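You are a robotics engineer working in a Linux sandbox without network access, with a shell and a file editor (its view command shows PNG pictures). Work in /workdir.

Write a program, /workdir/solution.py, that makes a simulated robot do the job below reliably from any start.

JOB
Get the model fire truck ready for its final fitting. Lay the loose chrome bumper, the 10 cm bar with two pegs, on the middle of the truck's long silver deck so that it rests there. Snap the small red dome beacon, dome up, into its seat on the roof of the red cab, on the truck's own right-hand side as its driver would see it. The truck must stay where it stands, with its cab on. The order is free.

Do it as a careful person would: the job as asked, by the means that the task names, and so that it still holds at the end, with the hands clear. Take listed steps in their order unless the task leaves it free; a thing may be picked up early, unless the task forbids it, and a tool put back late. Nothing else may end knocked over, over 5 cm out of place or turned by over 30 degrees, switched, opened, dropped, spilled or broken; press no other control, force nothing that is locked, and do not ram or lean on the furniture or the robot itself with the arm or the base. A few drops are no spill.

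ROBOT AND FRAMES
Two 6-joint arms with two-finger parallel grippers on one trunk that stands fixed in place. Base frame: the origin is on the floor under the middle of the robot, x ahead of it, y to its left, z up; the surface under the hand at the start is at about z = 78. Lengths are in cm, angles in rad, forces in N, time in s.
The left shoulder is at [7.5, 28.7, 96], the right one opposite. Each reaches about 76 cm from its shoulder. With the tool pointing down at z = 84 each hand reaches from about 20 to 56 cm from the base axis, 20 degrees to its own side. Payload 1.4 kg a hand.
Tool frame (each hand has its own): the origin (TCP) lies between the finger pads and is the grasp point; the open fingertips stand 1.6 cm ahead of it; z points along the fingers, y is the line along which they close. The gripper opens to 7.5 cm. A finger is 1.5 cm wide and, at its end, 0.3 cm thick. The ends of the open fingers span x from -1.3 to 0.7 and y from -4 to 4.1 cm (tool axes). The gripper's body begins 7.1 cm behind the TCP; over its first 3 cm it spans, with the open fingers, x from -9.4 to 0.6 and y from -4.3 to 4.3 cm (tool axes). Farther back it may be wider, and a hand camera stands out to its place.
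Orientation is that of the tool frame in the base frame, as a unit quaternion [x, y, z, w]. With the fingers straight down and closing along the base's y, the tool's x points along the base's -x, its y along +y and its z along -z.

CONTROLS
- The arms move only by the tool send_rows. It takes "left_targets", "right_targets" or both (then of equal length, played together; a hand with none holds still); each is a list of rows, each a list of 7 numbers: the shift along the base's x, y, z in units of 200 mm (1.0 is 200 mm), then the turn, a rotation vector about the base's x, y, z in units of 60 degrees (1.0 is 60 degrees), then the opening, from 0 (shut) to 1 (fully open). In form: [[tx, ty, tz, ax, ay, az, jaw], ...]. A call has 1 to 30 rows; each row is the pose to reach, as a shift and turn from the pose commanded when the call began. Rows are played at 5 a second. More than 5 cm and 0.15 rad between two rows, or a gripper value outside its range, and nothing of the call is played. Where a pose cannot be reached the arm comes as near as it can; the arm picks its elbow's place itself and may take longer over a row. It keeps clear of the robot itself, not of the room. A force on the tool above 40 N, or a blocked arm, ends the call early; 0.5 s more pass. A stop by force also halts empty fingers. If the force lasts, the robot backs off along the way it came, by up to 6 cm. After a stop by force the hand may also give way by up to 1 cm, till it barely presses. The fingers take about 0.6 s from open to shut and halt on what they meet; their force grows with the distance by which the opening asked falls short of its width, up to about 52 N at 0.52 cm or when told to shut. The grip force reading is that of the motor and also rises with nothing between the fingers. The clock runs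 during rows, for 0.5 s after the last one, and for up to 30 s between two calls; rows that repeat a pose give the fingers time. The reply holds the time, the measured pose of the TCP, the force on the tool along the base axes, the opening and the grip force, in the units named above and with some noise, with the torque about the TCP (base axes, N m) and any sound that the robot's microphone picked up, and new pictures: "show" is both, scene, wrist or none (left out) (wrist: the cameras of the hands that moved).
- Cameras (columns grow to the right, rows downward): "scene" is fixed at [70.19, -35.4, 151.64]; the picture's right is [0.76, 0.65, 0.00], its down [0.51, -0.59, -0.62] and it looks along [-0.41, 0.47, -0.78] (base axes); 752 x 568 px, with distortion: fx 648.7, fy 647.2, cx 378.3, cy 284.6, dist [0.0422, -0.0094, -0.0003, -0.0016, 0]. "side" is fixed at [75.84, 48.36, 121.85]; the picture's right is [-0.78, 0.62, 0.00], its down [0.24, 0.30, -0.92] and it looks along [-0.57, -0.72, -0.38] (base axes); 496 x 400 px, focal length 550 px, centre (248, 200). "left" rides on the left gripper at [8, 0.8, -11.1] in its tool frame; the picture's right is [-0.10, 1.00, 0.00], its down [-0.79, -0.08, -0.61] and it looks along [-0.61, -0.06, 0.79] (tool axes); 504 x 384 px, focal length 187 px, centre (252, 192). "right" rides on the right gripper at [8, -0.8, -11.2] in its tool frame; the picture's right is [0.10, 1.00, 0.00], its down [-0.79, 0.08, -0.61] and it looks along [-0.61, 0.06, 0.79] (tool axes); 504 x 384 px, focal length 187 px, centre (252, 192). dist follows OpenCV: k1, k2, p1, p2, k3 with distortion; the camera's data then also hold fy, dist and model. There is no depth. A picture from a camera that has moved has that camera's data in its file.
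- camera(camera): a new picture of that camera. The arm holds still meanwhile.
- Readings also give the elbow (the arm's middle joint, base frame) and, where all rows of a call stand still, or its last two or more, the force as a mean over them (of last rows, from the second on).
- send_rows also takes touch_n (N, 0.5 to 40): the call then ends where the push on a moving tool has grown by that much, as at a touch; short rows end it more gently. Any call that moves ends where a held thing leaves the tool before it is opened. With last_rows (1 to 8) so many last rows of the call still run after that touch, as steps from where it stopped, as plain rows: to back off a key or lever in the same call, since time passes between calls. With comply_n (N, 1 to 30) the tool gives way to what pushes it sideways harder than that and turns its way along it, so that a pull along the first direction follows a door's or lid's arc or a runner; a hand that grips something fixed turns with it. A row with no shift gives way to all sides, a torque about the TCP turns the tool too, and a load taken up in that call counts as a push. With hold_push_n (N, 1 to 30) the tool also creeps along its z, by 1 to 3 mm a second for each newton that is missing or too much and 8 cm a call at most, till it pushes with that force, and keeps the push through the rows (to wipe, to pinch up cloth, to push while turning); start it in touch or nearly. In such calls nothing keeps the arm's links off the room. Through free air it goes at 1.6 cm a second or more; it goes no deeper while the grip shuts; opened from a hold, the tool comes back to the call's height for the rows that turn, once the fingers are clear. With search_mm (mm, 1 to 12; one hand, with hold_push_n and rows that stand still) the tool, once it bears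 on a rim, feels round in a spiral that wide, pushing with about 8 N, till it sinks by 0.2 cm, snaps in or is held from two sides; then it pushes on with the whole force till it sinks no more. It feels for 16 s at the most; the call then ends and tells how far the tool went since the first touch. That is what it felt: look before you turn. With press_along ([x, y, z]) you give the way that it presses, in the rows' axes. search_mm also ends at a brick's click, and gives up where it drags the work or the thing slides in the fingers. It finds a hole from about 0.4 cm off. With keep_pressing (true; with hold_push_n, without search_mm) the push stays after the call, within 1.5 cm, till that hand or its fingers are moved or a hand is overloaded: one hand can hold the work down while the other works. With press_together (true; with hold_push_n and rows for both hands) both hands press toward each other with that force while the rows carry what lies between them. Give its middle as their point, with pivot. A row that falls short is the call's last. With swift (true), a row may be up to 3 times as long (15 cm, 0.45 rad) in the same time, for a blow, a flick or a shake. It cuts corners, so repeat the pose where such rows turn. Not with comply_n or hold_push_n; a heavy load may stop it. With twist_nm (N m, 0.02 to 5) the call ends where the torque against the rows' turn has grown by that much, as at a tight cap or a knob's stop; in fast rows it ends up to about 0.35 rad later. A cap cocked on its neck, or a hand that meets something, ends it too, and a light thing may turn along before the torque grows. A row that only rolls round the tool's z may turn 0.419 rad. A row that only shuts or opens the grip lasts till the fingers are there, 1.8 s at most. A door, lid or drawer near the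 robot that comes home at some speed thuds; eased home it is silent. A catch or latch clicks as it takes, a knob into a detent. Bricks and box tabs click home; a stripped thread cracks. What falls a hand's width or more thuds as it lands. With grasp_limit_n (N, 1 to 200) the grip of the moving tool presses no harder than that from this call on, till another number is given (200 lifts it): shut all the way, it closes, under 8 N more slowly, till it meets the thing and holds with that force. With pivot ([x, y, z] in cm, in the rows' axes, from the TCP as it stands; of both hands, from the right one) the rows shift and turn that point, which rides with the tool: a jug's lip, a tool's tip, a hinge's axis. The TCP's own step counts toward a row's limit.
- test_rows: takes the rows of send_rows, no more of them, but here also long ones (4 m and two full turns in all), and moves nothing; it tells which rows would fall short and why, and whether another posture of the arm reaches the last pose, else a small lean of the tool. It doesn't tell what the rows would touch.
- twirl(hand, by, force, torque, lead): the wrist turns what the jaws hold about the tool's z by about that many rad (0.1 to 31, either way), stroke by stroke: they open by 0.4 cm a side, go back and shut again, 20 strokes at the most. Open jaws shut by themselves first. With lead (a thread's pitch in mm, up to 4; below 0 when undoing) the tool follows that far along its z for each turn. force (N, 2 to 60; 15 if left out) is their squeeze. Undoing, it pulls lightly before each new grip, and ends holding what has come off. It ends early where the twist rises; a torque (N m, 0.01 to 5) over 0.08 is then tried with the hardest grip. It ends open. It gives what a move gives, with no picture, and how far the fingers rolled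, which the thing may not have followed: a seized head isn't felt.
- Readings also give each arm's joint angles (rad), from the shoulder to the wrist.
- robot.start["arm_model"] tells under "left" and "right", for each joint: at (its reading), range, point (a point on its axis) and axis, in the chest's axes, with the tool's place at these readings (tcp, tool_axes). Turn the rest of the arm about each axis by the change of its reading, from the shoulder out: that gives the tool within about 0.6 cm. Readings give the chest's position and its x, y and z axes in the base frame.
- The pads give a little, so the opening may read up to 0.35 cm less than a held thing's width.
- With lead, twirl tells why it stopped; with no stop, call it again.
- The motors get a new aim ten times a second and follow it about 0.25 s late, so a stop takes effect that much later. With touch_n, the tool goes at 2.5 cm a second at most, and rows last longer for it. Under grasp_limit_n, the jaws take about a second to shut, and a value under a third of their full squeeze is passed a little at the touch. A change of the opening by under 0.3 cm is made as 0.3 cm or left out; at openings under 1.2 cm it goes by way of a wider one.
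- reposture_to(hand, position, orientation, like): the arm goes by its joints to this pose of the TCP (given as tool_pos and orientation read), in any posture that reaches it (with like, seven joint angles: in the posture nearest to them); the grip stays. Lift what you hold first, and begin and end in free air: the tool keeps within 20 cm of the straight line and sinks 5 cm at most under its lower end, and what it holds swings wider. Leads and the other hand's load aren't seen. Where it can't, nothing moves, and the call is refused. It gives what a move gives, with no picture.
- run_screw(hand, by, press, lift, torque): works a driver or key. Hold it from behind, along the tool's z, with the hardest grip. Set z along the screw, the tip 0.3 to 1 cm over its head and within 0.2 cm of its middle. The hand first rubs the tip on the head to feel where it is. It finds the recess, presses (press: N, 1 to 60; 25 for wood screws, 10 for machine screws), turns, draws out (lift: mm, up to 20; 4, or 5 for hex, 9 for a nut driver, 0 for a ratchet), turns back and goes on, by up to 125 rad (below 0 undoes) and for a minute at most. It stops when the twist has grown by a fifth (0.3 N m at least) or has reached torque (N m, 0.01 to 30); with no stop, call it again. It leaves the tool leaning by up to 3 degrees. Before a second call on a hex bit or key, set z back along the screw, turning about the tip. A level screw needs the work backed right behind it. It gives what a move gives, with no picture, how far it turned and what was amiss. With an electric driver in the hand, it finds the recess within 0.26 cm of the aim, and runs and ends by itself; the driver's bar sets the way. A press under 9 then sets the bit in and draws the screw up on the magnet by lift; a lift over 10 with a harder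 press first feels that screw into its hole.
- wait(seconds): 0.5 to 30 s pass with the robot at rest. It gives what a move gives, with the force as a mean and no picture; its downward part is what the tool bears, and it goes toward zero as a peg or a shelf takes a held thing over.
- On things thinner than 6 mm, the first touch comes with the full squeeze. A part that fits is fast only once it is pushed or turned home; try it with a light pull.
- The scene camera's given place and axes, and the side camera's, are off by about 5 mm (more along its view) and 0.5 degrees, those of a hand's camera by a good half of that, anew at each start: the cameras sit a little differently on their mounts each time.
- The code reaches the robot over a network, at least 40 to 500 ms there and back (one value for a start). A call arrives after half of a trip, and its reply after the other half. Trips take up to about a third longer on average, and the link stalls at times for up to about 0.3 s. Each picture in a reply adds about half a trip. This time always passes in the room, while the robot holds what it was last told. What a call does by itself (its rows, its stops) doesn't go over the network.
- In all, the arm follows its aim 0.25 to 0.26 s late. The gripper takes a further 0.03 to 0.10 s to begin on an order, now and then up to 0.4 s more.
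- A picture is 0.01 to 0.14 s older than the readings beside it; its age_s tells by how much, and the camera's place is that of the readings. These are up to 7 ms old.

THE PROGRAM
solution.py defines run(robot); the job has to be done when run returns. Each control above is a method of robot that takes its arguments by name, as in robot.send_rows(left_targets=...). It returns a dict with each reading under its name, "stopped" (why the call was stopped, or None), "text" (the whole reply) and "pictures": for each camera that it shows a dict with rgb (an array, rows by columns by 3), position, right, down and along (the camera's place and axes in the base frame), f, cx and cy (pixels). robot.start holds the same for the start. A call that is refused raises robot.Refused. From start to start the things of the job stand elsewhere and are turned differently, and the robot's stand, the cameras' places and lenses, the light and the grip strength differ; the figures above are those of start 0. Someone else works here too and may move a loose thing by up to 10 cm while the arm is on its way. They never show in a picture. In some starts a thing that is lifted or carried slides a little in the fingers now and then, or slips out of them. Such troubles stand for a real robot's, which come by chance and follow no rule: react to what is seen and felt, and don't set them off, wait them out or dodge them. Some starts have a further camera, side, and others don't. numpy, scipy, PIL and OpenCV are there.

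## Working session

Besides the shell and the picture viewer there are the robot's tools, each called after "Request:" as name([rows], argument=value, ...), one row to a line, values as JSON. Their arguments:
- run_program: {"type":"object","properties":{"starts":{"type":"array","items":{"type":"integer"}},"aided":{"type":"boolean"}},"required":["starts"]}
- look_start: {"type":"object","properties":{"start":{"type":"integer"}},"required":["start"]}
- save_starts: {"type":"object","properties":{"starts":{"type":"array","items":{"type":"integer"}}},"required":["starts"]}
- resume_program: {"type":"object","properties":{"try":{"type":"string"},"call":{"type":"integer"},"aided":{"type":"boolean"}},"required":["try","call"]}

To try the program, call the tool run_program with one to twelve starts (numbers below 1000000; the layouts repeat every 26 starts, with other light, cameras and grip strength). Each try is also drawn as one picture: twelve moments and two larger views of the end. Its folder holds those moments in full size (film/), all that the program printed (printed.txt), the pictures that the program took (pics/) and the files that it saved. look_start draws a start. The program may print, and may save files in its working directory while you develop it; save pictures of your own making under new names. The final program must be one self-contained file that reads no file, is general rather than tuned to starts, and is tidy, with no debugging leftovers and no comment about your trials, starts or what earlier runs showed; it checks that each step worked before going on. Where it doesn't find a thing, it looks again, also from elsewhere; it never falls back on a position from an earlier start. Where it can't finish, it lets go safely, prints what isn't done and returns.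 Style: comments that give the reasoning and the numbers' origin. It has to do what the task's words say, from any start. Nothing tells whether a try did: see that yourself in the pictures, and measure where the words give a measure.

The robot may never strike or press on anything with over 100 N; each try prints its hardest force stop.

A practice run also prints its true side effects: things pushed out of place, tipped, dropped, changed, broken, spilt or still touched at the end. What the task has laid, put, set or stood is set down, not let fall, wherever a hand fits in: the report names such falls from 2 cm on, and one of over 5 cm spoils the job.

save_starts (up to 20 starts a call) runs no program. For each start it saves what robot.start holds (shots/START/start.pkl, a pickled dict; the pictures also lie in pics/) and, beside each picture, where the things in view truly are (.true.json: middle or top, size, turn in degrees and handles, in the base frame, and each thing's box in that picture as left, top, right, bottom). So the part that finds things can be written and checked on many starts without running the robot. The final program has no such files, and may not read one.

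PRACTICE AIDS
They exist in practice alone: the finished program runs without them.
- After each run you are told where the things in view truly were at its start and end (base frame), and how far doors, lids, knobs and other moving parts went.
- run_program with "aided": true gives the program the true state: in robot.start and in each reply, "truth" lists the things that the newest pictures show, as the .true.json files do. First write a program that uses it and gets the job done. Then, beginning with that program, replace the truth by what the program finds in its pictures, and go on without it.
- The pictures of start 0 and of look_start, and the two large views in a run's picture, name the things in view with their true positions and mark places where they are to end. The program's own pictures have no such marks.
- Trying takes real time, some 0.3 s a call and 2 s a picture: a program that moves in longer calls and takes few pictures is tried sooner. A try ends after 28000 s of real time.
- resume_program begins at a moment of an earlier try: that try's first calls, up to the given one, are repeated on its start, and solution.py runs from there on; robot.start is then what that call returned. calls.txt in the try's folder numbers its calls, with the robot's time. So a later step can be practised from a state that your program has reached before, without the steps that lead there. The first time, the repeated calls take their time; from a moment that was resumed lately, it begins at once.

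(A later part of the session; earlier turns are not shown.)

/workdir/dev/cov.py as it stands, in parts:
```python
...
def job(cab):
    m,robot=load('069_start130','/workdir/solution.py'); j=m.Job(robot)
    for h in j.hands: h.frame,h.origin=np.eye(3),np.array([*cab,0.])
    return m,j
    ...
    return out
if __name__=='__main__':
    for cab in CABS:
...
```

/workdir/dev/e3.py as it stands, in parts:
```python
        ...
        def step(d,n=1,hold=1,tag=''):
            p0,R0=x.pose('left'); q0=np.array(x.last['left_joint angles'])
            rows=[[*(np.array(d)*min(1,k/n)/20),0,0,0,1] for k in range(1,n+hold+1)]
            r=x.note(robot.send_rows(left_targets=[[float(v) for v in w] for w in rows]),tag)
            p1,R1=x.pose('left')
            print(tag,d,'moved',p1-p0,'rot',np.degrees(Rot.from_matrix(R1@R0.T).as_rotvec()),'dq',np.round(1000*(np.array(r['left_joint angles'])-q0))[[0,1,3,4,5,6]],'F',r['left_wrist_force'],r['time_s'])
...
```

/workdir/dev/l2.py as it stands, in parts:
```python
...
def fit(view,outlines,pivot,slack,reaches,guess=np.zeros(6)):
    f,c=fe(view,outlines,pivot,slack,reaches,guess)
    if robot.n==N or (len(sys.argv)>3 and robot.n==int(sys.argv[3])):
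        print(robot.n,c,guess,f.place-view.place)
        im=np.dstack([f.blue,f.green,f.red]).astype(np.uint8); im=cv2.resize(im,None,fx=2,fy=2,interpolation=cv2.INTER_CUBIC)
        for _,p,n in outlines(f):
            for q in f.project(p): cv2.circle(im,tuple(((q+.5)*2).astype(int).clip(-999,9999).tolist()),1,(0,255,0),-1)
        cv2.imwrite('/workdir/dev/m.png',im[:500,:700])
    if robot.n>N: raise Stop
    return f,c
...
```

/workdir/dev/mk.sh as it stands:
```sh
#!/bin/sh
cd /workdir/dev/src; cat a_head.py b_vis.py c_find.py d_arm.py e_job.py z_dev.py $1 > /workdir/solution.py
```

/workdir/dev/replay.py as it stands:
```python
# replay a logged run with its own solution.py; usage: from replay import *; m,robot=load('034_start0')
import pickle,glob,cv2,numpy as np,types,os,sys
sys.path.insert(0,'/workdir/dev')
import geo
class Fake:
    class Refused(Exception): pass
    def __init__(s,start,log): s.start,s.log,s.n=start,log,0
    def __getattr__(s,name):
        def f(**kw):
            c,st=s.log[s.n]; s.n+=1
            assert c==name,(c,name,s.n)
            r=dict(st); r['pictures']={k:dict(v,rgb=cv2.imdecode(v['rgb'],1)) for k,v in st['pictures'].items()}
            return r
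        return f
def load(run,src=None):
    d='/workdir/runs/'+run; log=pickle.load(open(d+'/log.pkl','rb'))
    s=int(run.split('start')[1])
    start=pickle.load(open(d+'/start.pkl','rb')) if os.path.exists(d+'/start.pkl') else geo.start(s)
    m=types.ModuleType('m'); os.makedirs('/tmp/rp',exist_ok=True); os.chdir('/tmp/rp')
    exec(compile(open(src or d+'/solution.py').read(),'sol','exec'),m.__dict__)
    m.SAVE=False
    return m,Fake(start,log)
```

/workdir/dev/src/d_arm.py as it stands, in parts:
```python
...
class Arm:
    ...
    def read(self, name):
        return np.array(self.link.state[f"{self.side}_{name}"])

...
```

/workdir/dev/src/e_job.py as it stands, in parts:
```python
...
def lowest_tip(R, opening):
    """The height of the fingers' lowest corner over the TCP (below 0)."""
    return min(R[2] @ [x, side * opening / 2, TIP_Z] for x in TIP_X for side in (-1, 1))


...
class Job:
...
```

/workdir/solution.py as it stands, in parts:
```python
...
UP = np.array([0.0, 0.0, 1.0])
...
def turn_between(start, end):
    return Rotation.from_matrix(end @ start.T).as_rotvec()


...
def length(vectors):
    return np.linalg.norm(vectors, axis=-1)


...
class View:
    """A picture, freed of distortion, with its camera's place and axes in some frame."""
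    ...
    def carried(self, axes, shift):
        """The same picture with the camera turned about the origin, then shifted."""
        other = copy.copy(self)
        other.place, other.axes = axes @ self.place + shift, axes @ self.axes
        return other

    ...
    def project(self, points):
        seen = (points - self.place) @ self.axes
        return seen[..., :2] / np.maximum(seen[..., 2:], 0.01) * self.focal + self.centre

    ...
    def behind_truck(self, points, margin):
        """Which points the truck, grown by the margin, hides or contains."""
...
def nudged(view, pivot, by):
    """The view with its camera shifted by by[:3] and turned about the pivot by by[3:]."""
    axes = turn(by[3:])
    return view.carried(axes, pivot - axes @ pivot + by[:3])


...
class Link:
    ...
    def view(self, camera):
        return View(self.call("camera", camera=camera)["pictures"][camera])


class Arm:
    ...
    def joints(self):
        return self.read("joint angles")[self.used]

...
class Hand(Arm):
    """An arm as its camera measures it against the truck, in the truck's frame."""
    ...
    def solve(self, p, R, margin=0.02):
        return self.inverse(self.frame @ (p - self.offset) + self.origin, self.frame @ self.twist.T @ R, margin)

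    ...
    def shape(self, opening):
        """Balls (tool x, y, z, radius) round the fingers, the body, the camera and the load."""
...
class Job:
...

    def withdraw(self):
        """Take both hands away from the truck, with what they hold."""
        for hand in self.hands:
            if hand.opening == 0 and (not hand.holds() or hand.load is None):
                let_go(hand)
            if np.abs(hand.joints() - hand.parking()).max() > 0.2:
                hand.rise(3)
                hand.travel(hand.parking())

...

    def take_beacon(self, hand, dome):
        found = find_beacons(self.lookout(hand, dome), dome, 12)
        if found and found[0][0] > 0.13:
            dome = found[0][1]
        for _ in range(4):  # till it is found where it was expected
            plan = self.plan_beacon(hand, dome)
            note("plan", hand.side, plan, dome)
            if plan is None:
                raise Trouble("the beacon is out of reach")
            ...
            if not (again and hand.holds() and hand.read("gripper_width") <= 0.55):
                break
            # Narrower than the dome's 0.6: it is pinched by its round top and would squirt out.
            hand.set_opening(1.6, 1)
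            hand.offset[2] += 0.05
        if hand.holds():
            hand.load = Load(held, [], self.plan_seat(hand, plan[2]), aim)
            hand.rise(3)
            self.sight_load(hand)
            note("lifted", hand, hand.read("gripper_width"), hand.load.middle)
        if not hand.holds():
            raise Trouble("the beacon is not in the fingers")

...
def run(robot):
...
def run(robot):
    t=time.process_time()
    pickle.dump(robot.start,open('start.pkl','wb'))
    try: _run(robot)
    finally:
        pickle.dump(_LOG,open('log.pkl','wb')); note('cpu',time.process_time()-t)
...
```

```bash
cd /workdir/dev; cat > tb.py <<'EOF'
# collect the hand's views during take_beacon: (call, own view, pose)
from replay import *
import io,contextlib
from multiprocessing import Pool
cv2.setNumThreads(1)
def one(run):
    m,robot=load(run); out=[]; _l=m.Hand.look
    class Stop(Exception): pass
    def look(self):
        r=_l(self)
        fr=[sys._getframe(k).f_code.co_name for k in (1,2)]
        if fr[0]=='sight_load': raise Stop
        st=sys._getframe(1); names=[]
        while st: names.append(st.f_code.co_name); st=st.f_back
        if 'take_beacon' in names and 'lookout' not in names:
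            out.append(dict(n=robot.n,by=fr[0],own={k:(x.astype(np.float16) if x.ndim==2 and x.shape[0]>10 else x) for k,x in self.own.__dict__.items()},pose=self.pose(),offset=self.offset.copy(),opening=self.opening,q=self.joints()))
        if 'withdraw' in names or (out and 'take_beacon' not in names): raise Stop
        return r
    m.Hand.look=look
    with contextlib.redirect_stdout(io.StringIO()):
        try: m.run(robot)
        except Stop: pass
    pickle.dump(out,open('/tmp/tb_%s.pkl'%run,'wb'))
if __name__=='__main__':
    Pool(2).map(one,[a.replace('_','_start') for a in sys.argv[1:]])
EOF
time python3 tb.py 077_139 077_141 064_120 069_133; cat > tc.py <<'EOF'
from replay import *
np.set_printoptions(precision=2,suppress=True,linewidth=200)
m,_=load('077_start139','/workdir/solution.py'); UP=m.UP
def V(o):
    v=m.View.__new__(m.View); v.__dict__={k:(x.astype(np.float32) if x.dtype==np.float16 else x) for k,x in o['own'].items()}; return v
def grain(v):
    g=np.log(v.red+v.green+20); return np.clip(128+600*(g-cv2.GaussianBlur(g,(0,0),4)),0,255).astype(np.uint8)
def follow_table(ref,view,show=False):
    pix=np.moveaxis(np.mgrid[:ref.red.shape[0],:ref.red.shape[1]][::-1],0,-1).astype(float)
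    rays=np.dstack([(pix-ref.centre)/ref.focal,np.ones(pix.shape[:2])])@ref.axes.T
    P=ref.place+rays*((78-ref.place[2])/np.minimum(rays[...,2:],-1e-3))
    mask=((ref.clear>0)&(m.length(P-ref.place)<24)&~ref.behind_truck(P,0.8)&(ref.redness<0.25)).astype(np.uint8)
    mask=cv2.erode(mask,np.ones((21,21)),borderValue=0)
    a=cv2.goodFeaturesToTrack(grain(ref),300,0.01,8,mask=mask,blockSize=9)[:,0]
    X=P[a[:,1].astype(int),a[:,0].astype(int)]
    b,ok,err=cv2.calcOpticalFlowPyrLK(grain(ref),grain(view),a,view.project(X).astype(np.float32),winSize=(15,15),maxLevel=1,flags=cv2.OPTFLOW_USE_INITIAL_FLOW)
    ok=ok[:,0]>0; X,b=X[ok],b[ok]; by=np.zeros(6); piv=view.place
    for s in (4,2,1,.5,.5,.3,.3,.3):
        f=lambda by:(m.nudged(view,piv,by).project(X)-b).ravel()
        r=f(by); J=np.column_stack([(f(by+1e-4*u)-r)/1e-4 for u in np.eye(6)])
        w=np.repeat(1/(1+(m.length(r.reshape(-1,2))/s)**2)**2,2)
        by-=np.linalg.solve((J.T*w)@J,(J.T*w)@r)
    d=m.length(f(by).reshape(-1,2))
    if show:
        im=cv2.cvtColor(grain(view),cv2.COLOR_GRAY2BGR)
        for p,e in zip(b,d): cv2.circle(im,(int(p[0]),int(p[1])),2,(0,255,0) if e<.4 else (0,0,255),-1)
        cv2.imwrite('/workdir/dev/m.png',cv2.resize(im,None,fx=1.6,fy=1.6))
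    return m.nudged(view,piv,by),(d<.4).sum(),len(d)
if __name__=='__main__':
  for r in sys.argv[1:]:
    O=pickle.load(open('/tmp/tb_%s.pkl'%r.replace('_','_start'),'rb')); print(r)
    k=max(i for i,o in enumerate(O) if o['by']=='error'); off=O[k]['offset']
    pose=lambda o:(o['pose'][0]-o['offset']+off,o['pose'][1])
    own0=V(O[k])
    def placed(o):
        v=V(o); v.place,v.axes=own0.place,own0.axes; return v.carried(*pose(o)[::-1])
    ref=placed(O[k])
    for o in O[1:]:
        if o is O[k]: continue
        v=placed(o); f,g,n=follow_table(ref,v,o is O[k-1]); R=f.axes@own0.axes.T; p=f.place-R@own0.place
        tip=np.array([.4,0,1.6]); pr,Rr=pose(o)
        print(o['n'],'read',pr+Rr@tip-[12,-2.8,78],'true-read',p+R@tip-pr-Rr@tip,np.degrees(m.turn_between(Rr,R)),g,n)
EOF
python3 tc.py 077_141 064_120 069_133 077_139
```

```text
077_141
15 read [-0.06  0.41  4.41] true-read [-0.09 -0.09  0.1 ] [-0.13 -0.33 -0.23] 82 279
17 read [-0.22  0.29  1.5 ] true-read [-0.05 -0.03  0.  ] [-0.04  0.11 -0.11] 156 287
19 read [0.16 0.38 2.46] true-read [ 0.01 -0.01  0.05] [-0.05 -0.07 -0.09] 136 287
21 read [0.14 0.22 1.75] true-read [0.01 0.04 0.05] [ 0.02 -0.1  -0.07] 150 287
24 read [0.3  0.34 0.96] true-read [-0.01 -0.09  0.01] [ 0.07 -0.11 -0.04] 168 287
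26 read [0.1  0.28 0.59] true-read [ 0.    0.08 -0.01] [0.13 0.11 0.09] 175 287
29 read [0.  0.4 0.7] true-read [-0.02 -0.02 -0.04] [ 0.09 -0.02  0.07] 191 287
32 read [-0.19  0.44  0.45] true-read [0.02 0.02 0.01] [-0.04  0.08  0.05] 167 287
34 read [0.15 0.18 0.85] true-read [0.03 0.04 0.03] [ 0.1  -0.03  0.07] 171 287
36 read [0.09 0.26 0.74] true-read [ 0.01 -0.02  0.01] [-0.08  0.04 -0.01] 172 287
38 read [0.08 0.35 0.73] true-read [-0.01 -0.02 -0.  ] [ 0.03 -0.   -0.  ] 180 287
40 read [-0.04  0.46  0.71] true-read [-0.03 -0.03 -0.  ] [0.03 0.05 0.01] 188 287
42 read [-0.08  0.4   0.76] true-read [ 0.01 -0.    0.02] [ 0.06 -0.04  0.02] 187 287
44 read [0.01 0.33 0.6 ] true-read [0.02 0.02 0.02] [0.03 0.05 0.04] 212 287
46 read [-0.08  0.34  0.57] true-read [-0.    0.02 -0.02] [-0.01  0.05  0.02] 190 287
48 read [-0.04  0.38  0.71] true-read [ 0.01 -0.03  0.04] [ 0.01 -0.13 -0.01] 187 287
50 read [0.04 0.36 0.69] true-read [-0.   -0.04 -0.01] [-0.02 -0.03 -0.06] 172 287
52 read [-0.1   0.47  0.53] true-read [-0.03 -0.07 -0.01] [-0.08  0.02 -0.11] 168 287
54 read [-0.05  0.48  0.65] true-read [-0.02 -0.03  0.04] [0.07 0.04 0.05] 180 287
56 read [-0.01  0.44  0.85] true-read [-0.    0.02 -0.01] [-0.   -0.05 -0.01] 185 287
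60 read [0.03 0.41 0.71] true-read [-0.    0.01  0.  ] [-0.09  0.01 -0.01] 189 287
064_120
15 read [ 0.44 -0.18  4.29] true-read [-0.22 -0.12  0.05] [-0.1  -0.97 -0.23] 15 120
17 read [0.1  0.38 1.69] true-read [-0.11 -0.11  0.05] [ 0.05 -0.26 -0.1 ] 73 136
20 read [0.04 0.29 0.77] true-read [0.01 0.05 0.04] [ 0.03 -0.1   0.07] 92 136
22 read [-0.11  0.37  0.65] true-read [0.   0.03 0.02] [-0.08 -0.06  0.19] 107 136
26 read [-0.05  0.5   0.68] true-read [-0.03 -0.03  0.01] [-0.05 -0.03  0.13] 103 136
069_133
14 read [-0.2   0.42  4.54] true-read [-0.1  -0.15  0.06] [ 0.37 -0.46 -0.01] 60 297
16 read [0.3  0.23 2.13] true-read [-0.05 -0.03  0.07] [0.12 0.   0.05] 133 299
19 read [0.26 0.18 1.08] true-read [ 0.06  0.08 -0.04] [ 0.05 -0.09  0.17] 147 300
21 read [-0.02  0.17  0.52] true-read [ 0.    0.04 -0.01] [ 0.16 -0.02  0.22] 144 300
24 read [-0.16  0.19  0.71] true-read [0.01 0.01 0.03] [ 0.05 -0.01  0.12] 137 300
27 read [-0.25  0.25  0.6 ] true-read [ 0.01  0.04 -0.  ] [0.16 0.02 0.11] 144 300
29 read [0.14 0.1  0.71] true-read [-0.02 -0.05 -0.  ] [ 0.13 -0.02  0.01] 161 300
33 read [0.1  0.14 0.7 ] true-read [-0.01 -0.01  0.02] [ 0.11 -0.02  0.12] 176 300
077_139
14 read [0.07 0.32 4.14] true-read [-0.17 -0.15  0.04] [ 0.05 -0.66 -0.18] 102 191
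16 read [-0.23  0.16  1.13] true-read [-0.02 -0.01 -0.03] [ 0.03 -0.11 -0.05] 155 193
18 read [ 0.35 -0.06  1.87] true-read [-0.03 -0.02  0.03] [-0.   -0.23 -0.05] 146 189
21 read [ 0.16 -0.18  0.24] true-read [ 0.02 -0.   -0.05] [-0.2   0.07 -0.05] 129 191
23 read [0.08 0.15 0.9 ] true-read [-0.01 -0.02 -0.03] [ 0.04 -0.1   0.02] 155 193
25 read [0.18 0.11 0.99] true-read [-0.01  0.   -0.03] [-0.05 -0.03 -0.1 ] 149 193
27 read [0.1  0.16 0.65] true-read [ 0.02 -0.06 -0.05] [-0.11 -0.06 -0.18] 156 193
30 read [-0.17  0.26  0.58] true-read [-0.   -0.02 -0.02] [-0.01  0.02  0.04] 147 193
33 read [-0.03  0.1   0.83] true-read [0.01 0.01 0.01] [ 0.04 -0.1   0.03] 150 193
35 read [-0.06  0.21  0.94] true-read [-0.01  0.   -0.02] [ 0.03 -0.14 -0.08] 165 193
37 read [-0.03  0.2   0.51] true-read [ 0.03  0.06 -0.  ] [-0.05  0.03 -0.01] 157 193
39 read [-0.16  0.19  0.77] true-read [ 0.01  0.05 -0.01] [ 0.01 -0.05 -0.03] 174 193
41 read [-0.03  0.2   0.87] true-read [ 0.    0.   -0.02] [0.04 0.   0.06] 167 193
43 read [-0.14  0.24  0.57] true-read [ 0.02 -0.01 -0.02] [ 0.03 -0.01  0.03] 159 193
45 read [0.05 0.18 0.78] true-read [ 0.   -0.03 -0.  ] [ 0.   -0.12 -0.  ] 162 193
47 read [-0.02  0.28  0.8 ] true-read [-0.02 -0.03 -0.01] [ 0.07 -0.03 -0.1 ] 177 193
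51 read [ 0.75 -0.14  1.97] true-read [0.   0.06 0.06] [-0.04 -0.26 -0.01] 138 186
real	0m9.128s
user	0m15.573s
sys	0m0.501s
```

View /workdir/dev/m.png

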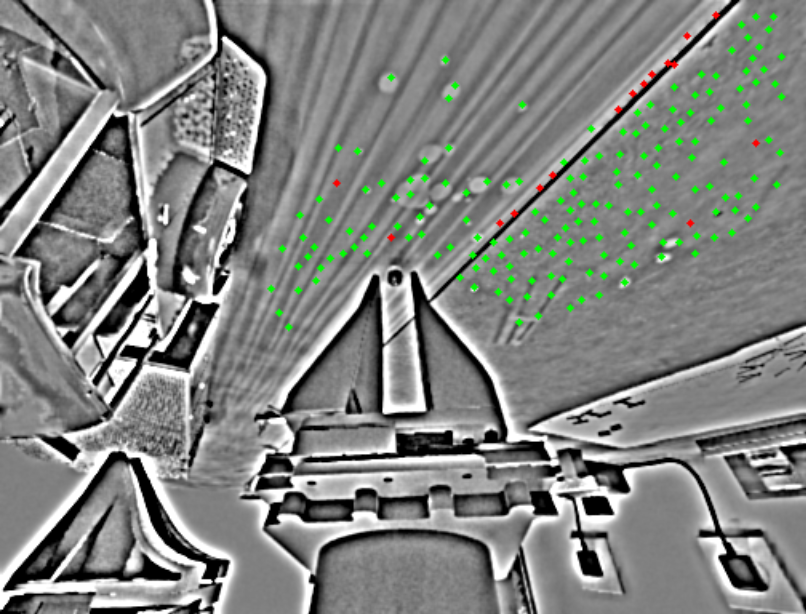

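```bash
cd /workdir/dev; cat > y15.py <<'EOF'
class Done(Exception): pass
_feel=feel
def feel(hand,aim,level):
    r=_feel(hand,aim,level)
    if sys._getframe(1).f_code.co_name=='take_beacon': hand.look()
    return r
_tb=Job.take_beacon
def tb(self,*a):
    _tb(self,*a); raise Done
Job.take_beacon=tb
Job.persist=lambda self,step,n: step()
_run3=run
def run(robot):
    try: _run3(robot)
    except (Done,Trouble) as t: print('end',t)
EOF
./mk.sh ../y15.py
```

```text
(no output)
```

Request:
run_program(starts=[139,120,110,106,121], aided=true)

```text
start 139: the program ran to its end; ended at 85 s after 56 calls; force stops 0; side effects: truck is still touched; beacon is still touched; picture: runs/078_start139/film.png
truly, at the start (base frame, cm): chrome bumper middle [52.1, -12.0, 79.4], turned 139.0 degrees; truck deck top [40.2, -3.8, 83.8], turned -90.0 degrees; truck cab middle [40.0, 14.8, 83.8], turned -90.0 degrees; boom rest middle [40.0, 7.3, 85.1], turned -90.0 degrees; front left wheel middle [35.8, 12.5, 80.1], turned to -0.0 degrees (shut 0.0, open 360.0); front right wheel middle [44.2, 12.5, 80.1], turned to -0.0 degrees (shut 0.0, open 360.0); model fire truck middle [39.9, -2.9, 82.1], turned -90.0 degrees; roof beacon middle [52.0, 12.0, 78.6], turned -90.0 degrees; rear left wheel middle [36.5, -15.4, 80.1], turned to -0.0 degrees (shut 0.0, open 360.0); rear right wheel middle [43.4, -15.4, 80.1], turned to -0.0 degrees (shut 0.0, open 360.0); wax tin middle [60.5, -43.0, 78.7], turned -90.0 degrees; dusting brush middle [55.7, -63.4, 78.5], turned -89.0 degrees; cement brush middle [59.5, -61.1, 78.3], turned -92.0 degrees; wide paint brush middle [63.0, -61.2, 78.4], turned -86.0 degrees
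truly, at the end (base frame, cm): chrome bumper middle [52.1, -12.0, 79.4], turned 139.0 degrees; truck deck top [40.2, -3.9, 83.8], turned -90.0 degrees; truck cab middle [40.0, 14.6, 83.8], turned -90.0 degrees; roof beacon middle [51.9, 12.0, 81.5], turned -90.0 degrees; rear right wheel middle [43.4, -15.5, 80.1], turned to 3.9 degrees (shut 0.0, open 360.0); rear left wheel middle [36.5, -15.5, 80.1], turned to 3.8 degrees (shut 0.0, open 360.0); front right wheel middle [44.2, 12.4, 80.1], turned to 3.7 degrees (shut 0.0, open 360.0); boom rest middle [40.0, 7.2, 85.1], turned -90.0 degrees; model fire truck middle [39.9, -3.1, 82.1], turned -90.0 degrees; mirror stay middle [78.7, 20.0, 78.4], turned -90.0 degrees; mirror head middle [80.2, 18.0, 78.5], turned -90.0 degrees; ladder bracket middle [81.0, 7.6, 78.5], turned 129.0 degrees; mirror stay middle [81.7, 16.6, 78.5], turned -90.0 degrees; ladder bracket middle [81.3, 3.9, 78.5], turned -98.0 degrees; mirror stay middle [82.0, 19.6, 78.5], turned -90.0 degrees; ladder bracket middle [81.4, 1.6, 78.5], turned 63.0 degrees
truly, parts that move: front left wheel turns from 0 (shut) to 360 (open) degrees: -0 at the start, -0 to 2 on the way, 2 at the end; front right wheel turns from 0 (shut) to 360 (open) degrees: -0 at the start, -0 to 3.7 on the way, 3.7 at the end; rear left wheel turns from 0 (shut) to 360 (open) degrees: -0 at the start, -0 to 3.8 on the way, 3.8 at the end; rear right wheel turns from 0 (shut) to 360 (open) degrees: -0 at the start, -0 to 3.9 on the way, 3.9 at the end
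end

start 120: the program ran to its end; ended at 86 s after 55 calls; force stops 0; side effects: truck is still touched; beacon is still touched; picture: runs/078_start120/film.png
truly, at the start (base frame, cm): chrome bumper middle [57.0, -20.8, 79.4], turned -149.0 degrees; truck deck top [45.2, -8.8, 83.8], turned -90.0 degrees; truck cab middle [45.0, 9.8, 83.8], turned -90.0 degrees; front left wheel middle [40.8, 7.5, 80.1], turned to -0.0 degrees (shut 0.0, open 360.0); boom rest middle [45.0, 2.3, 85.1], turned -90.0 degrees; front right wheel middle [49.2, 7.5, 80.1], turned to -0.0 degrees (shut 0.0, open 360.0); model fire truck middle [44.9, -7.9, 82.1], turned -90.0 degrees; roof beacon middle [57.0, 7.0, 78.6], turned -90.0 degrees; rear left wheel middle [41.5, -20.4, 80.1], turned to -0.0 degrees (shut 0.0, open 360.0); rear right wheel middle [48.4, -20.4, 80.1], turned to -0.0 degrees (shut 0.0, open 360.0); wax tin middle [65.5, -48.0, 78.7], turned -90.0 degrees
truly, at the end (base frame, cm): chrome bumper middle [57.0, -20.8, 79.4], turned -149.0 degrees; truck deck top [45.2, -9.0, 83.8], turned -90.0 degrees; truck cab middle [45.0, 9.6, 83.8], turned -90.0 degrees; roof beacon middle [56.9, 7.1, 81.3], turned -89.0 degrees; rear right wheel middle [48.4, -20.6, 80.1], turned to 5.6 degrees (shut 0.0, open 360.0); rear left wheel middle [41.5, -20.6, 80.1], turned to 5.6 degrees (shut 0.0, open 360.0); front right wheel middle [49.2, 7.3, 80.1], turned to 5.6 degrees (shut 0.0, open 360.0); boom rest middle [45.0, 2.1, 85.1], turned -90.0 degrees; model fire truck middle [44.9, -8.1, 82.1], turned -90.0 degrees; mirror head middle [85.2, 13.0, 78.5], turned -90.0 degrees; mirror stay middle [87.0, 14.6, 78.5], turned -90.0 degrees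; mirror head middle [87.4, 15.8, 78.5], turned -90.0 degrees; wax tin middle [65.5, -48.0, 78.7], turned -90.0 degrees; paper towel middle [93.3, 4.6, 78.3], its own corners [[82.6, 17.6, 78.3], [83.6, -9.1, 78.7], [104.0, -9.0, 78.3], [103.1, 18.5, 78.3]], 100% lying open; tub lid middle [89.8, 25.5, 78.6], turned -90.0 degrees; paper towel middle [95.3, 5.6, 78.4], its own corners [[85.8, 19.3, 78.4], [84.3, -7.7, 78.4], [104.7, -8.6, 78.4], [106.0, 19.7, 78.3]], 100% lying open
truly, parts that move: front left wheel turns from 0 (shut) to 360 (open) degrees: -0 at the start, -0 to 5.6 on the way, 5.6 at the end; front right wheel turns from 0 (shut) to 360 (open) degrees: -0 at the start, -0 to 5.6 on the way, 5.6 at the end; rear left wheel turns from 0 (shut) to 360 (open) degrees: -0 at the start, -0 to 5.6 on the way, 5.6 at the end; rear right wheel turns from 0 (shut) to 360 (open) degrees: -0 at the start, -0 to 5.6 on the way, 5.6 at the end; magnifier head turns from -15 (shut) to 60 (open) degrees: -0 at the start, -0 to -0 on the way, -0 at the end
end

start 110: the program ran to its end; ended at 167 s after 100 calls; force stops 0; side effects: truck is still touched; beacon is still touched; picture: runs/078_start110/film.png
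truly, at the start (base frame, cm): chrome bumper middle [58.6, -26.6, 79.3], turned -3.0 degrees; truck deck top [45.2, -8.8, 83.8], turned -90.0 degrees; truck cab middle [45.0, 9.8, 83.8], turned -90.0 degrees; front left wheel middle [40.8, 7.5, 80.1], turned to -0.0 degrees (shut 0.0, open 360.0); boom rest middle [45.0, 2.3, 85.1], turned -90.0 degrees; model fire truck middle [44.9, -7.9, 82.1], turned -90.0 degrees; front right wheel middle [49.2, 7.5, 80.1], turned to -0.0 degrees (shut 0.0, open 360.0); rear left wheel middle [41.5, -20.4, 80.1], turned to -0.0 degrees (shut 0.0, open 360.0); roof beacon middle [57.0, 7.0, 78.6], turned -90.0 degrees; rear right wheel middle [48.4, -20.4, 80.1], turned to -0.0 degrees (shut 0.0, open 360.0)
truly, at the end (base frame, cm): chrome bumper middle [58.6, -26.6, 79.3], turned -3.0 degrees; truck deck top [45.2, -9.0, 83.8], turned -90.0 degrees; truck cab middle [45.0, 9.6, 83.8], turned -90.0 degrees; roof beacon middle [57.0, 7.0, 81.3], turned -90.0 degrees; rear right wheel middle [48.5, -20.6, 80.1], turned to 5.5 degrees (shut 0.0, open 360.0); rear left wheel middle [41.6, -20.6, 80.1], turned to 5.5 degrees (shut 0.0, open 360.0); front right wheel middle [49.2, 7.3, 80.1], turned to 5.5 degrees (shut 0.0, open 360.0); boom rest middle [45.0, 2.1, 85.1], turned -90.0 degrees; model fire truck middle [44.9, -8.1, 82.1], turned -90.0 degrees; mirror stay middle [83.7, 15.0, 78.4], turned -90.0 degrees; mirror head middle [85.2, 13.0, 78.5], turned -90.0 degrees; ladder bracket middle [86.0, 2.6, 78.5], turned 129.0 degrees; mirror stay middle [86.7, 11.6, 78.5], turned -90.0 degrees; ladder bracket middle [86.3, -1.1, 78.5], turned -98.0 degrees; mirror stay middle [87.0, 14.6, 78.5], turned -90.0 degrees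; ladder bracket middle [86.4, -3.4, 78.5], turned 63.0 degrees
truly, parts that move: front left wheel turns from 0 (shut) to 360 (open) degrees: -0 at the start, -0 to 5.5 on the way, 5.5 at the end; front right wheel turns from 0 (shut) to 360 (open) degrees: -0 at the start, -0 to 5.6 on the way, 5.5 at the end; rear left wheel turns from 0 (shut) to 360 (open) degrees: -0 at the start, -0 to 5.5 on the way, 5.5 at the end; rear right wheel turns from 0 (shut) to 360 (open) degrees: -0 at the start, -0 to 5.6 on the way, 5.5 at the end; magnifier head turns from -15 (shut) to 60 (open) degrees: -0 at the start, -0 to -0 on the way, -0 at the end
end

start 106: the program ran to its end; ended at 98 s after 52 calls; force stops 0; side effects: truck is still touched; beacon is still touched; picture: runs/078_start106/film.png
truly, at the start (base frame, cm): chrome bumper middle [52.1, -7.6, 79.4], turned 147.0 degrees; truck deck top [40.2, -8.8, 83.8], turned -90.0 degrees; truck cab middle [40.0, 9.8, 83.8], turned -90.0 degrees; boom rest middle [40.0, 2.3, 85.1], turned -90.0 degrees; front left wheel middle [35.8, 7.5, 80.1], turned to -0.0 degrees (shut 0.0, open 360.0); model fire truck middle [39.9, -7.9, 82.1], turned -90.0 degrees; front right wheel middle [44.2, 7.5, 80.1], turned to -0.0 degrees (shut 0.0, open 360.0); rear left wheel middle [36.5, -20.4, 80.1], turned to -0.0 degrees (shut 0.0, open 360.0); roof beacon middle [52.0, 7.0, 78.6], turned -90.0 degrees; rear right wheel middle [43.4, -20.4, 80.1], turned to -0.0 degrees (shut 0.0, open 360.0); wax tin middle [60.5, -48.0, 78.7], turned -90.0 degrees; dusting brush middle [55.7, -68.4, 78.5], turned -89.0 degrees; cement brush middle [59.5, -66.1, 78.3], turned -92.0 degrees
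truly, at the end (base frame, cm): chrome bumper middle [52.1, -7.6, 79.4], turned 147.0 degrees; truck deck top [40.2, -9.0, 83.8], turned -90.0 degrees; truck cab middle [40.0, 9.6, 83.8], turned -90.0 degrees; roof beacon middle [52.2, 6.9, 81.5], turned -90.0 degrees; rear right wheel middle [43.4, -20.6, 80.1], turned to 5.6 degrees (shut 0.0, open 360.0); rear left wheel middle [36.5, -20.6, 80.1], turned to 5.6 degrees (shut 0.0, open 360.0); front right wheel middle [44.2, 7.3, 80.1], turned to 5.6 degrees (shut 0.0, open 360.0); boom rest middle [40.0, 2.1, 85.1], turned -90.0 degrees; model fire truck middle [39.9, -8.1, 82.1], turned -90.0 degrees; mirror head middle [80.2, 13.0, 78.5], turned -90.0 degrees; ladder bracket middle [81.0, 2.6, 78.5], turned 129.0 degrees; mirror stay middle [82.0, 14.6, 78.5], turned -90.0 degrees; mirror head middle [82.4, 15.8, 78.5], turned -90.0 degrees; paper towel middle [88.3, 4.6, 78.3], its own corners [[77.6, 17.6, 78.3], [78.6, -9.1, 78.7], [99.0, -9.0, 78.3], [98.1, 18.5, 78.3]], 100% lying open; wax tin middle [60.5, -48.0, 78.7], turned -90.0 degrees; paper towel middle [90.3, 5.6, 78.4], its own corners [[80.8, 19.3, 78.4], [79.3, -7.7, 78.4], [99.7, -8.6, 78.4], [101.0, 19.7, 78.3]], 100% lying open
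truly, parts that move: front left wheel turns from 0 (shut) to 360 (open) degrees: -0 at the start, -0 to 5.6 on the way, 5.6 at the end; front right wheel turns from 0 (shut) to 360 (open) degrees: -0 at the start, -0 to 5.6 on the way, 5.6 at the end; rear left wheel turns from 0 (shut) to 360 (open) degrees: -0 at the start, -0 to 5.6 on the way, 5.6 at the end; rear right wheel turns from 0 (shut) to 360 (open) degrees: -0 at the start, -0 to 5.6 on the way, 5.6 at the end; clothes peg leg turns from 0 (shut) to 14 (open) degrees: -0 at the start, -0 to -0 on the way, -0 at the end
end

start 121: the program ran to its end; ended at 148 s after 94 calls; force stops 0; side effects: truck is still touched; beacon is still touched; picture: runs/078_start121/film.png
truly, at the start (base frame, cm): chrome bumper middle [62.8, -12.3, 79.2], turned 173.0 degrees; truck deck top [50.2, -3.8, 83.8], turned -90.0 degrees; truck cab middle [50.0, 14.8, 83.8], turned -90.0 degrees; rear left wheel middle [46.5, -15.4, 80.1], turned to -0.0 degrees (shut 0.0, open 360.0); front left wheel middle [45.8, 12.5, 80.1], turned to -0.0 degrees (shut 0.0, open 360.0); boom rest middle [50.0, 7.3, 85.1], turned -90.0 degrees; model fire truck middle [49.9, -2.9, 82.1], turned -90.0 degrees; rear right wheel middle [53.4, -15.4, 80.1], turned to -0.0 degrees (shut 0.0, open 360.0); front right wheel middle [54.2, 12.5, 80.1], turned to -0.0 degrees (shut 0.0, open 360.0); roof beacon middle [62.0, 12.0, 78.6], turned -90.0 degrees
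truly, at the end (base frame, cm): chrome bumper middle [62.8, -12.3, 79.2], turned 173.0 degrees; truck deck top [50.2, -3.6, 83.8], turned -90.0 degrees; truck cab middle [50.0, 15.0, 83.8], turned -90.0 degrees; roof beacon middle [62.1, 12.0, 81.7], turned -90.0 degrees; rear right wheel middle [53.5, -15.2, 80.1], turned to -5.7 degrees (shut 0.0, open 360.0); rear left wheel middle [46.6, -15.2, 80.1], turned to -5.6 degrees (shut 0.0, open 360.0); front right wheel middle [54.2, 12.7, 80.1], turned to -5.7 degrees (shut 0.0, open 360.0); boom rest middle [50.0, 7.6, 85.1], turned -90.0 degrees; model fire truck middle [49.9, -2.7, 82.1], turned -90.0 degrees; front left wheel middle [45.8, 12.7, 80.1], turned to -5.6 degrees (shut 0.0, open 360.0); mirror stay middle [88.7, 20.0, 78.4], turned -90.0 degrees; mirror head middle [90.2, 18.0, 78.5], turned -90.0 degrees; ladder bracket middle [91.0, 7.6, 78.5], turned 129.0 degrees; mirror strut middle [91.3, 18.0, 78.5], turned -90.0 degrees; mirror stay middle [91.7, 16.6, 78.5], turned -90.0 degrees; mirror stay middle [92.0, 19.6, 78.5], turned -90.0 degrees
truly, parts that move: rear left wheel turns from 0 (shut) to 360 (open) degrees: -0 at the start, -5.6 to -0 on the way, -5.6 at the end; front left wheel turns from 0 (shut) to 360 (open) degrees: -0 at the start, -5.6 to -0 on the way, -5.6 at the end; rear right wheel turns from 0 (shut) to 360 (open) degrees: -0 at the start, -5.7 to -0 on the way, -5.7 at the end; front right wheel turns from 0 (shut) to 360 (open) degrees: -0 at the start, -5.7 to -0 on the way, -5.7 at the end
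end
```

```bash
cd /workdir/dev; ./mk.sh; R="078_139 078_120 078_110 078_106 078_121"; python3 tb.py $R; cat > td.py <<'EOF'
from tc import *
for r in sys.argv[1:]:
    O=pickle.load(open('/tmp/tb_%s.pkl'%r.replace('_','_start'),'rb'))
    k=max(i for i,o in enumerate(O) if o['by']=='error'); off=O[k]['offset']
    pose=lambda o:(o['pose'][0]-o['offset']+off,o['pose'][1])
    own0=V(O[k])
    def placed(o):
        v=V(o); v.place,v.axes=own0.place,own0.axes; return v.carried(*pose(o)[::-1])
    ref=placed(O[k]); p,R=pose(O[k]); T=open('/workdir/runs/%s/notes.txt'%r.replace('_','_start')).read()
    import re
    print(r,'final height %.2f'%(p[2]+m.lowest_tip(R,.75)-78),re.findall(r'plan left (\(.*?\))',T),re.findall(r'closed <.*\] (t\d+) .*> (.*)',T),'tip',R[2])
    for o in O[1:]:
        if o['by']!='feel': continue
        v=placed(o); f,g,n=follow_table(ref,v); R=f.axes@own0.axes.T; p=f.place-R@own0.place; pr,Rr=pose(o)
        tip=np.array([.59,0,1.6])
        print('  ',o['n'],'read h %.2f true h %.2f'%(pr[2]+m.lowest_tip(Rr,2.8)-78,p[2]+m.lowest_tip(R,2.8)-78),p+R@tip-pr-Rr@tip,np.degrees(m.turn_between(Rr,R)),g,n)
EOF
python3 td.py $R
```

```text
078_139 final height 0.63 ['(12.12 -55 15)'] [('t1', '0.6 [-0.08 -0.01 -0.1 ] ')] tip [-0.26  0.   -0.97]
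   20 read h 0.06 true h 0.23 [ 0.1  -0.    0.17] [-0.12 -0.1  -0.03] 138 197
   30 read h 0.10 true h 0.23 [ 0.05 -0.07  0.13] [0.03 0.   0.01] 153 205
   34 read h 0.10 true h 0.23 [ 0.06 -0.08  0.12] [ 0.04 -0.07 -0.04] 154 205
078_120 final height 0.69 ['(27.51 -50 30)'] [('t1', '0.59 [0.01 0.01 0.01] ')] tip [-0.51  0.   -0.86]
   19 read h 0.13 true h 0.14 [0.01 0.08 0.01] [-0.06  0.04  0.03] 79 110
   25 read h 0.10 true h 0.14 [-0.01 -0.02  0.04] [-0.18  0.01 -0.01] 72 110
   29 read h 0.10 true h 0.14 [-0.01  0.    0.04] [-0.16  0.01  0.07] 75 110
078_110 final height 0.69 ['(27.12 -55 30)'] [('t2', '0.59 [-0.   -0.03  0.02] ')] tip [-0.49 -0.   -0.87]
   22 read h 0.07 true h 0.15 [0.11 0.14 0.08] [-0.21  0.05 -0.11] 25 152
   36 read h 0.10 true h 0.19 [0.05 0.11 0.1 ] [-0.05  0.3  -0.02] 120 188
   40 read h 0.13 true h 0.18 [0.07 0.18 0.06] [-0.12  0.25  0.1 ] 114 188
078_106 final height 0.65 ['(17.50 -50 21)'] [('t2', '0.59 [0. 0. 0.] ')] tip [-0.36  0.   -0.93]
   20 read h 0.10 true h 0.13 [0.03 0.04 0.04] [-0.33 -0.08  0.08] 107 164
   26 read h 0.13 true h 0.14 [0.   0.07 0.02] [-0.21  0.09  0.03] 125 173
   30 read h 0.08 true h 0.14 [0.04 0.01 0.07] [-0.17  0.1  -0.03] 119 173
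078_121 final height 0.71 ['(71.64 -55 33)'] [('t3', '0.59 [ 0.02 -0.04  0.08] ')] tip [-0.54 -0.01 -0.84]
   20 read h 0.04 true h 0.14 [0.08 0.12 0.1 ] [-0.03  0.05  0.05] 63 279
   30 read h 0.10 true h 0.16 [-0.01  0.05  0.06] [ 0.03  0.12 -0.07] 75 290
   34 read h 0.12 true h 0.17 [-0.06 -0.    0.05] [ 0.02  0.19 -0.16] 77 295
```

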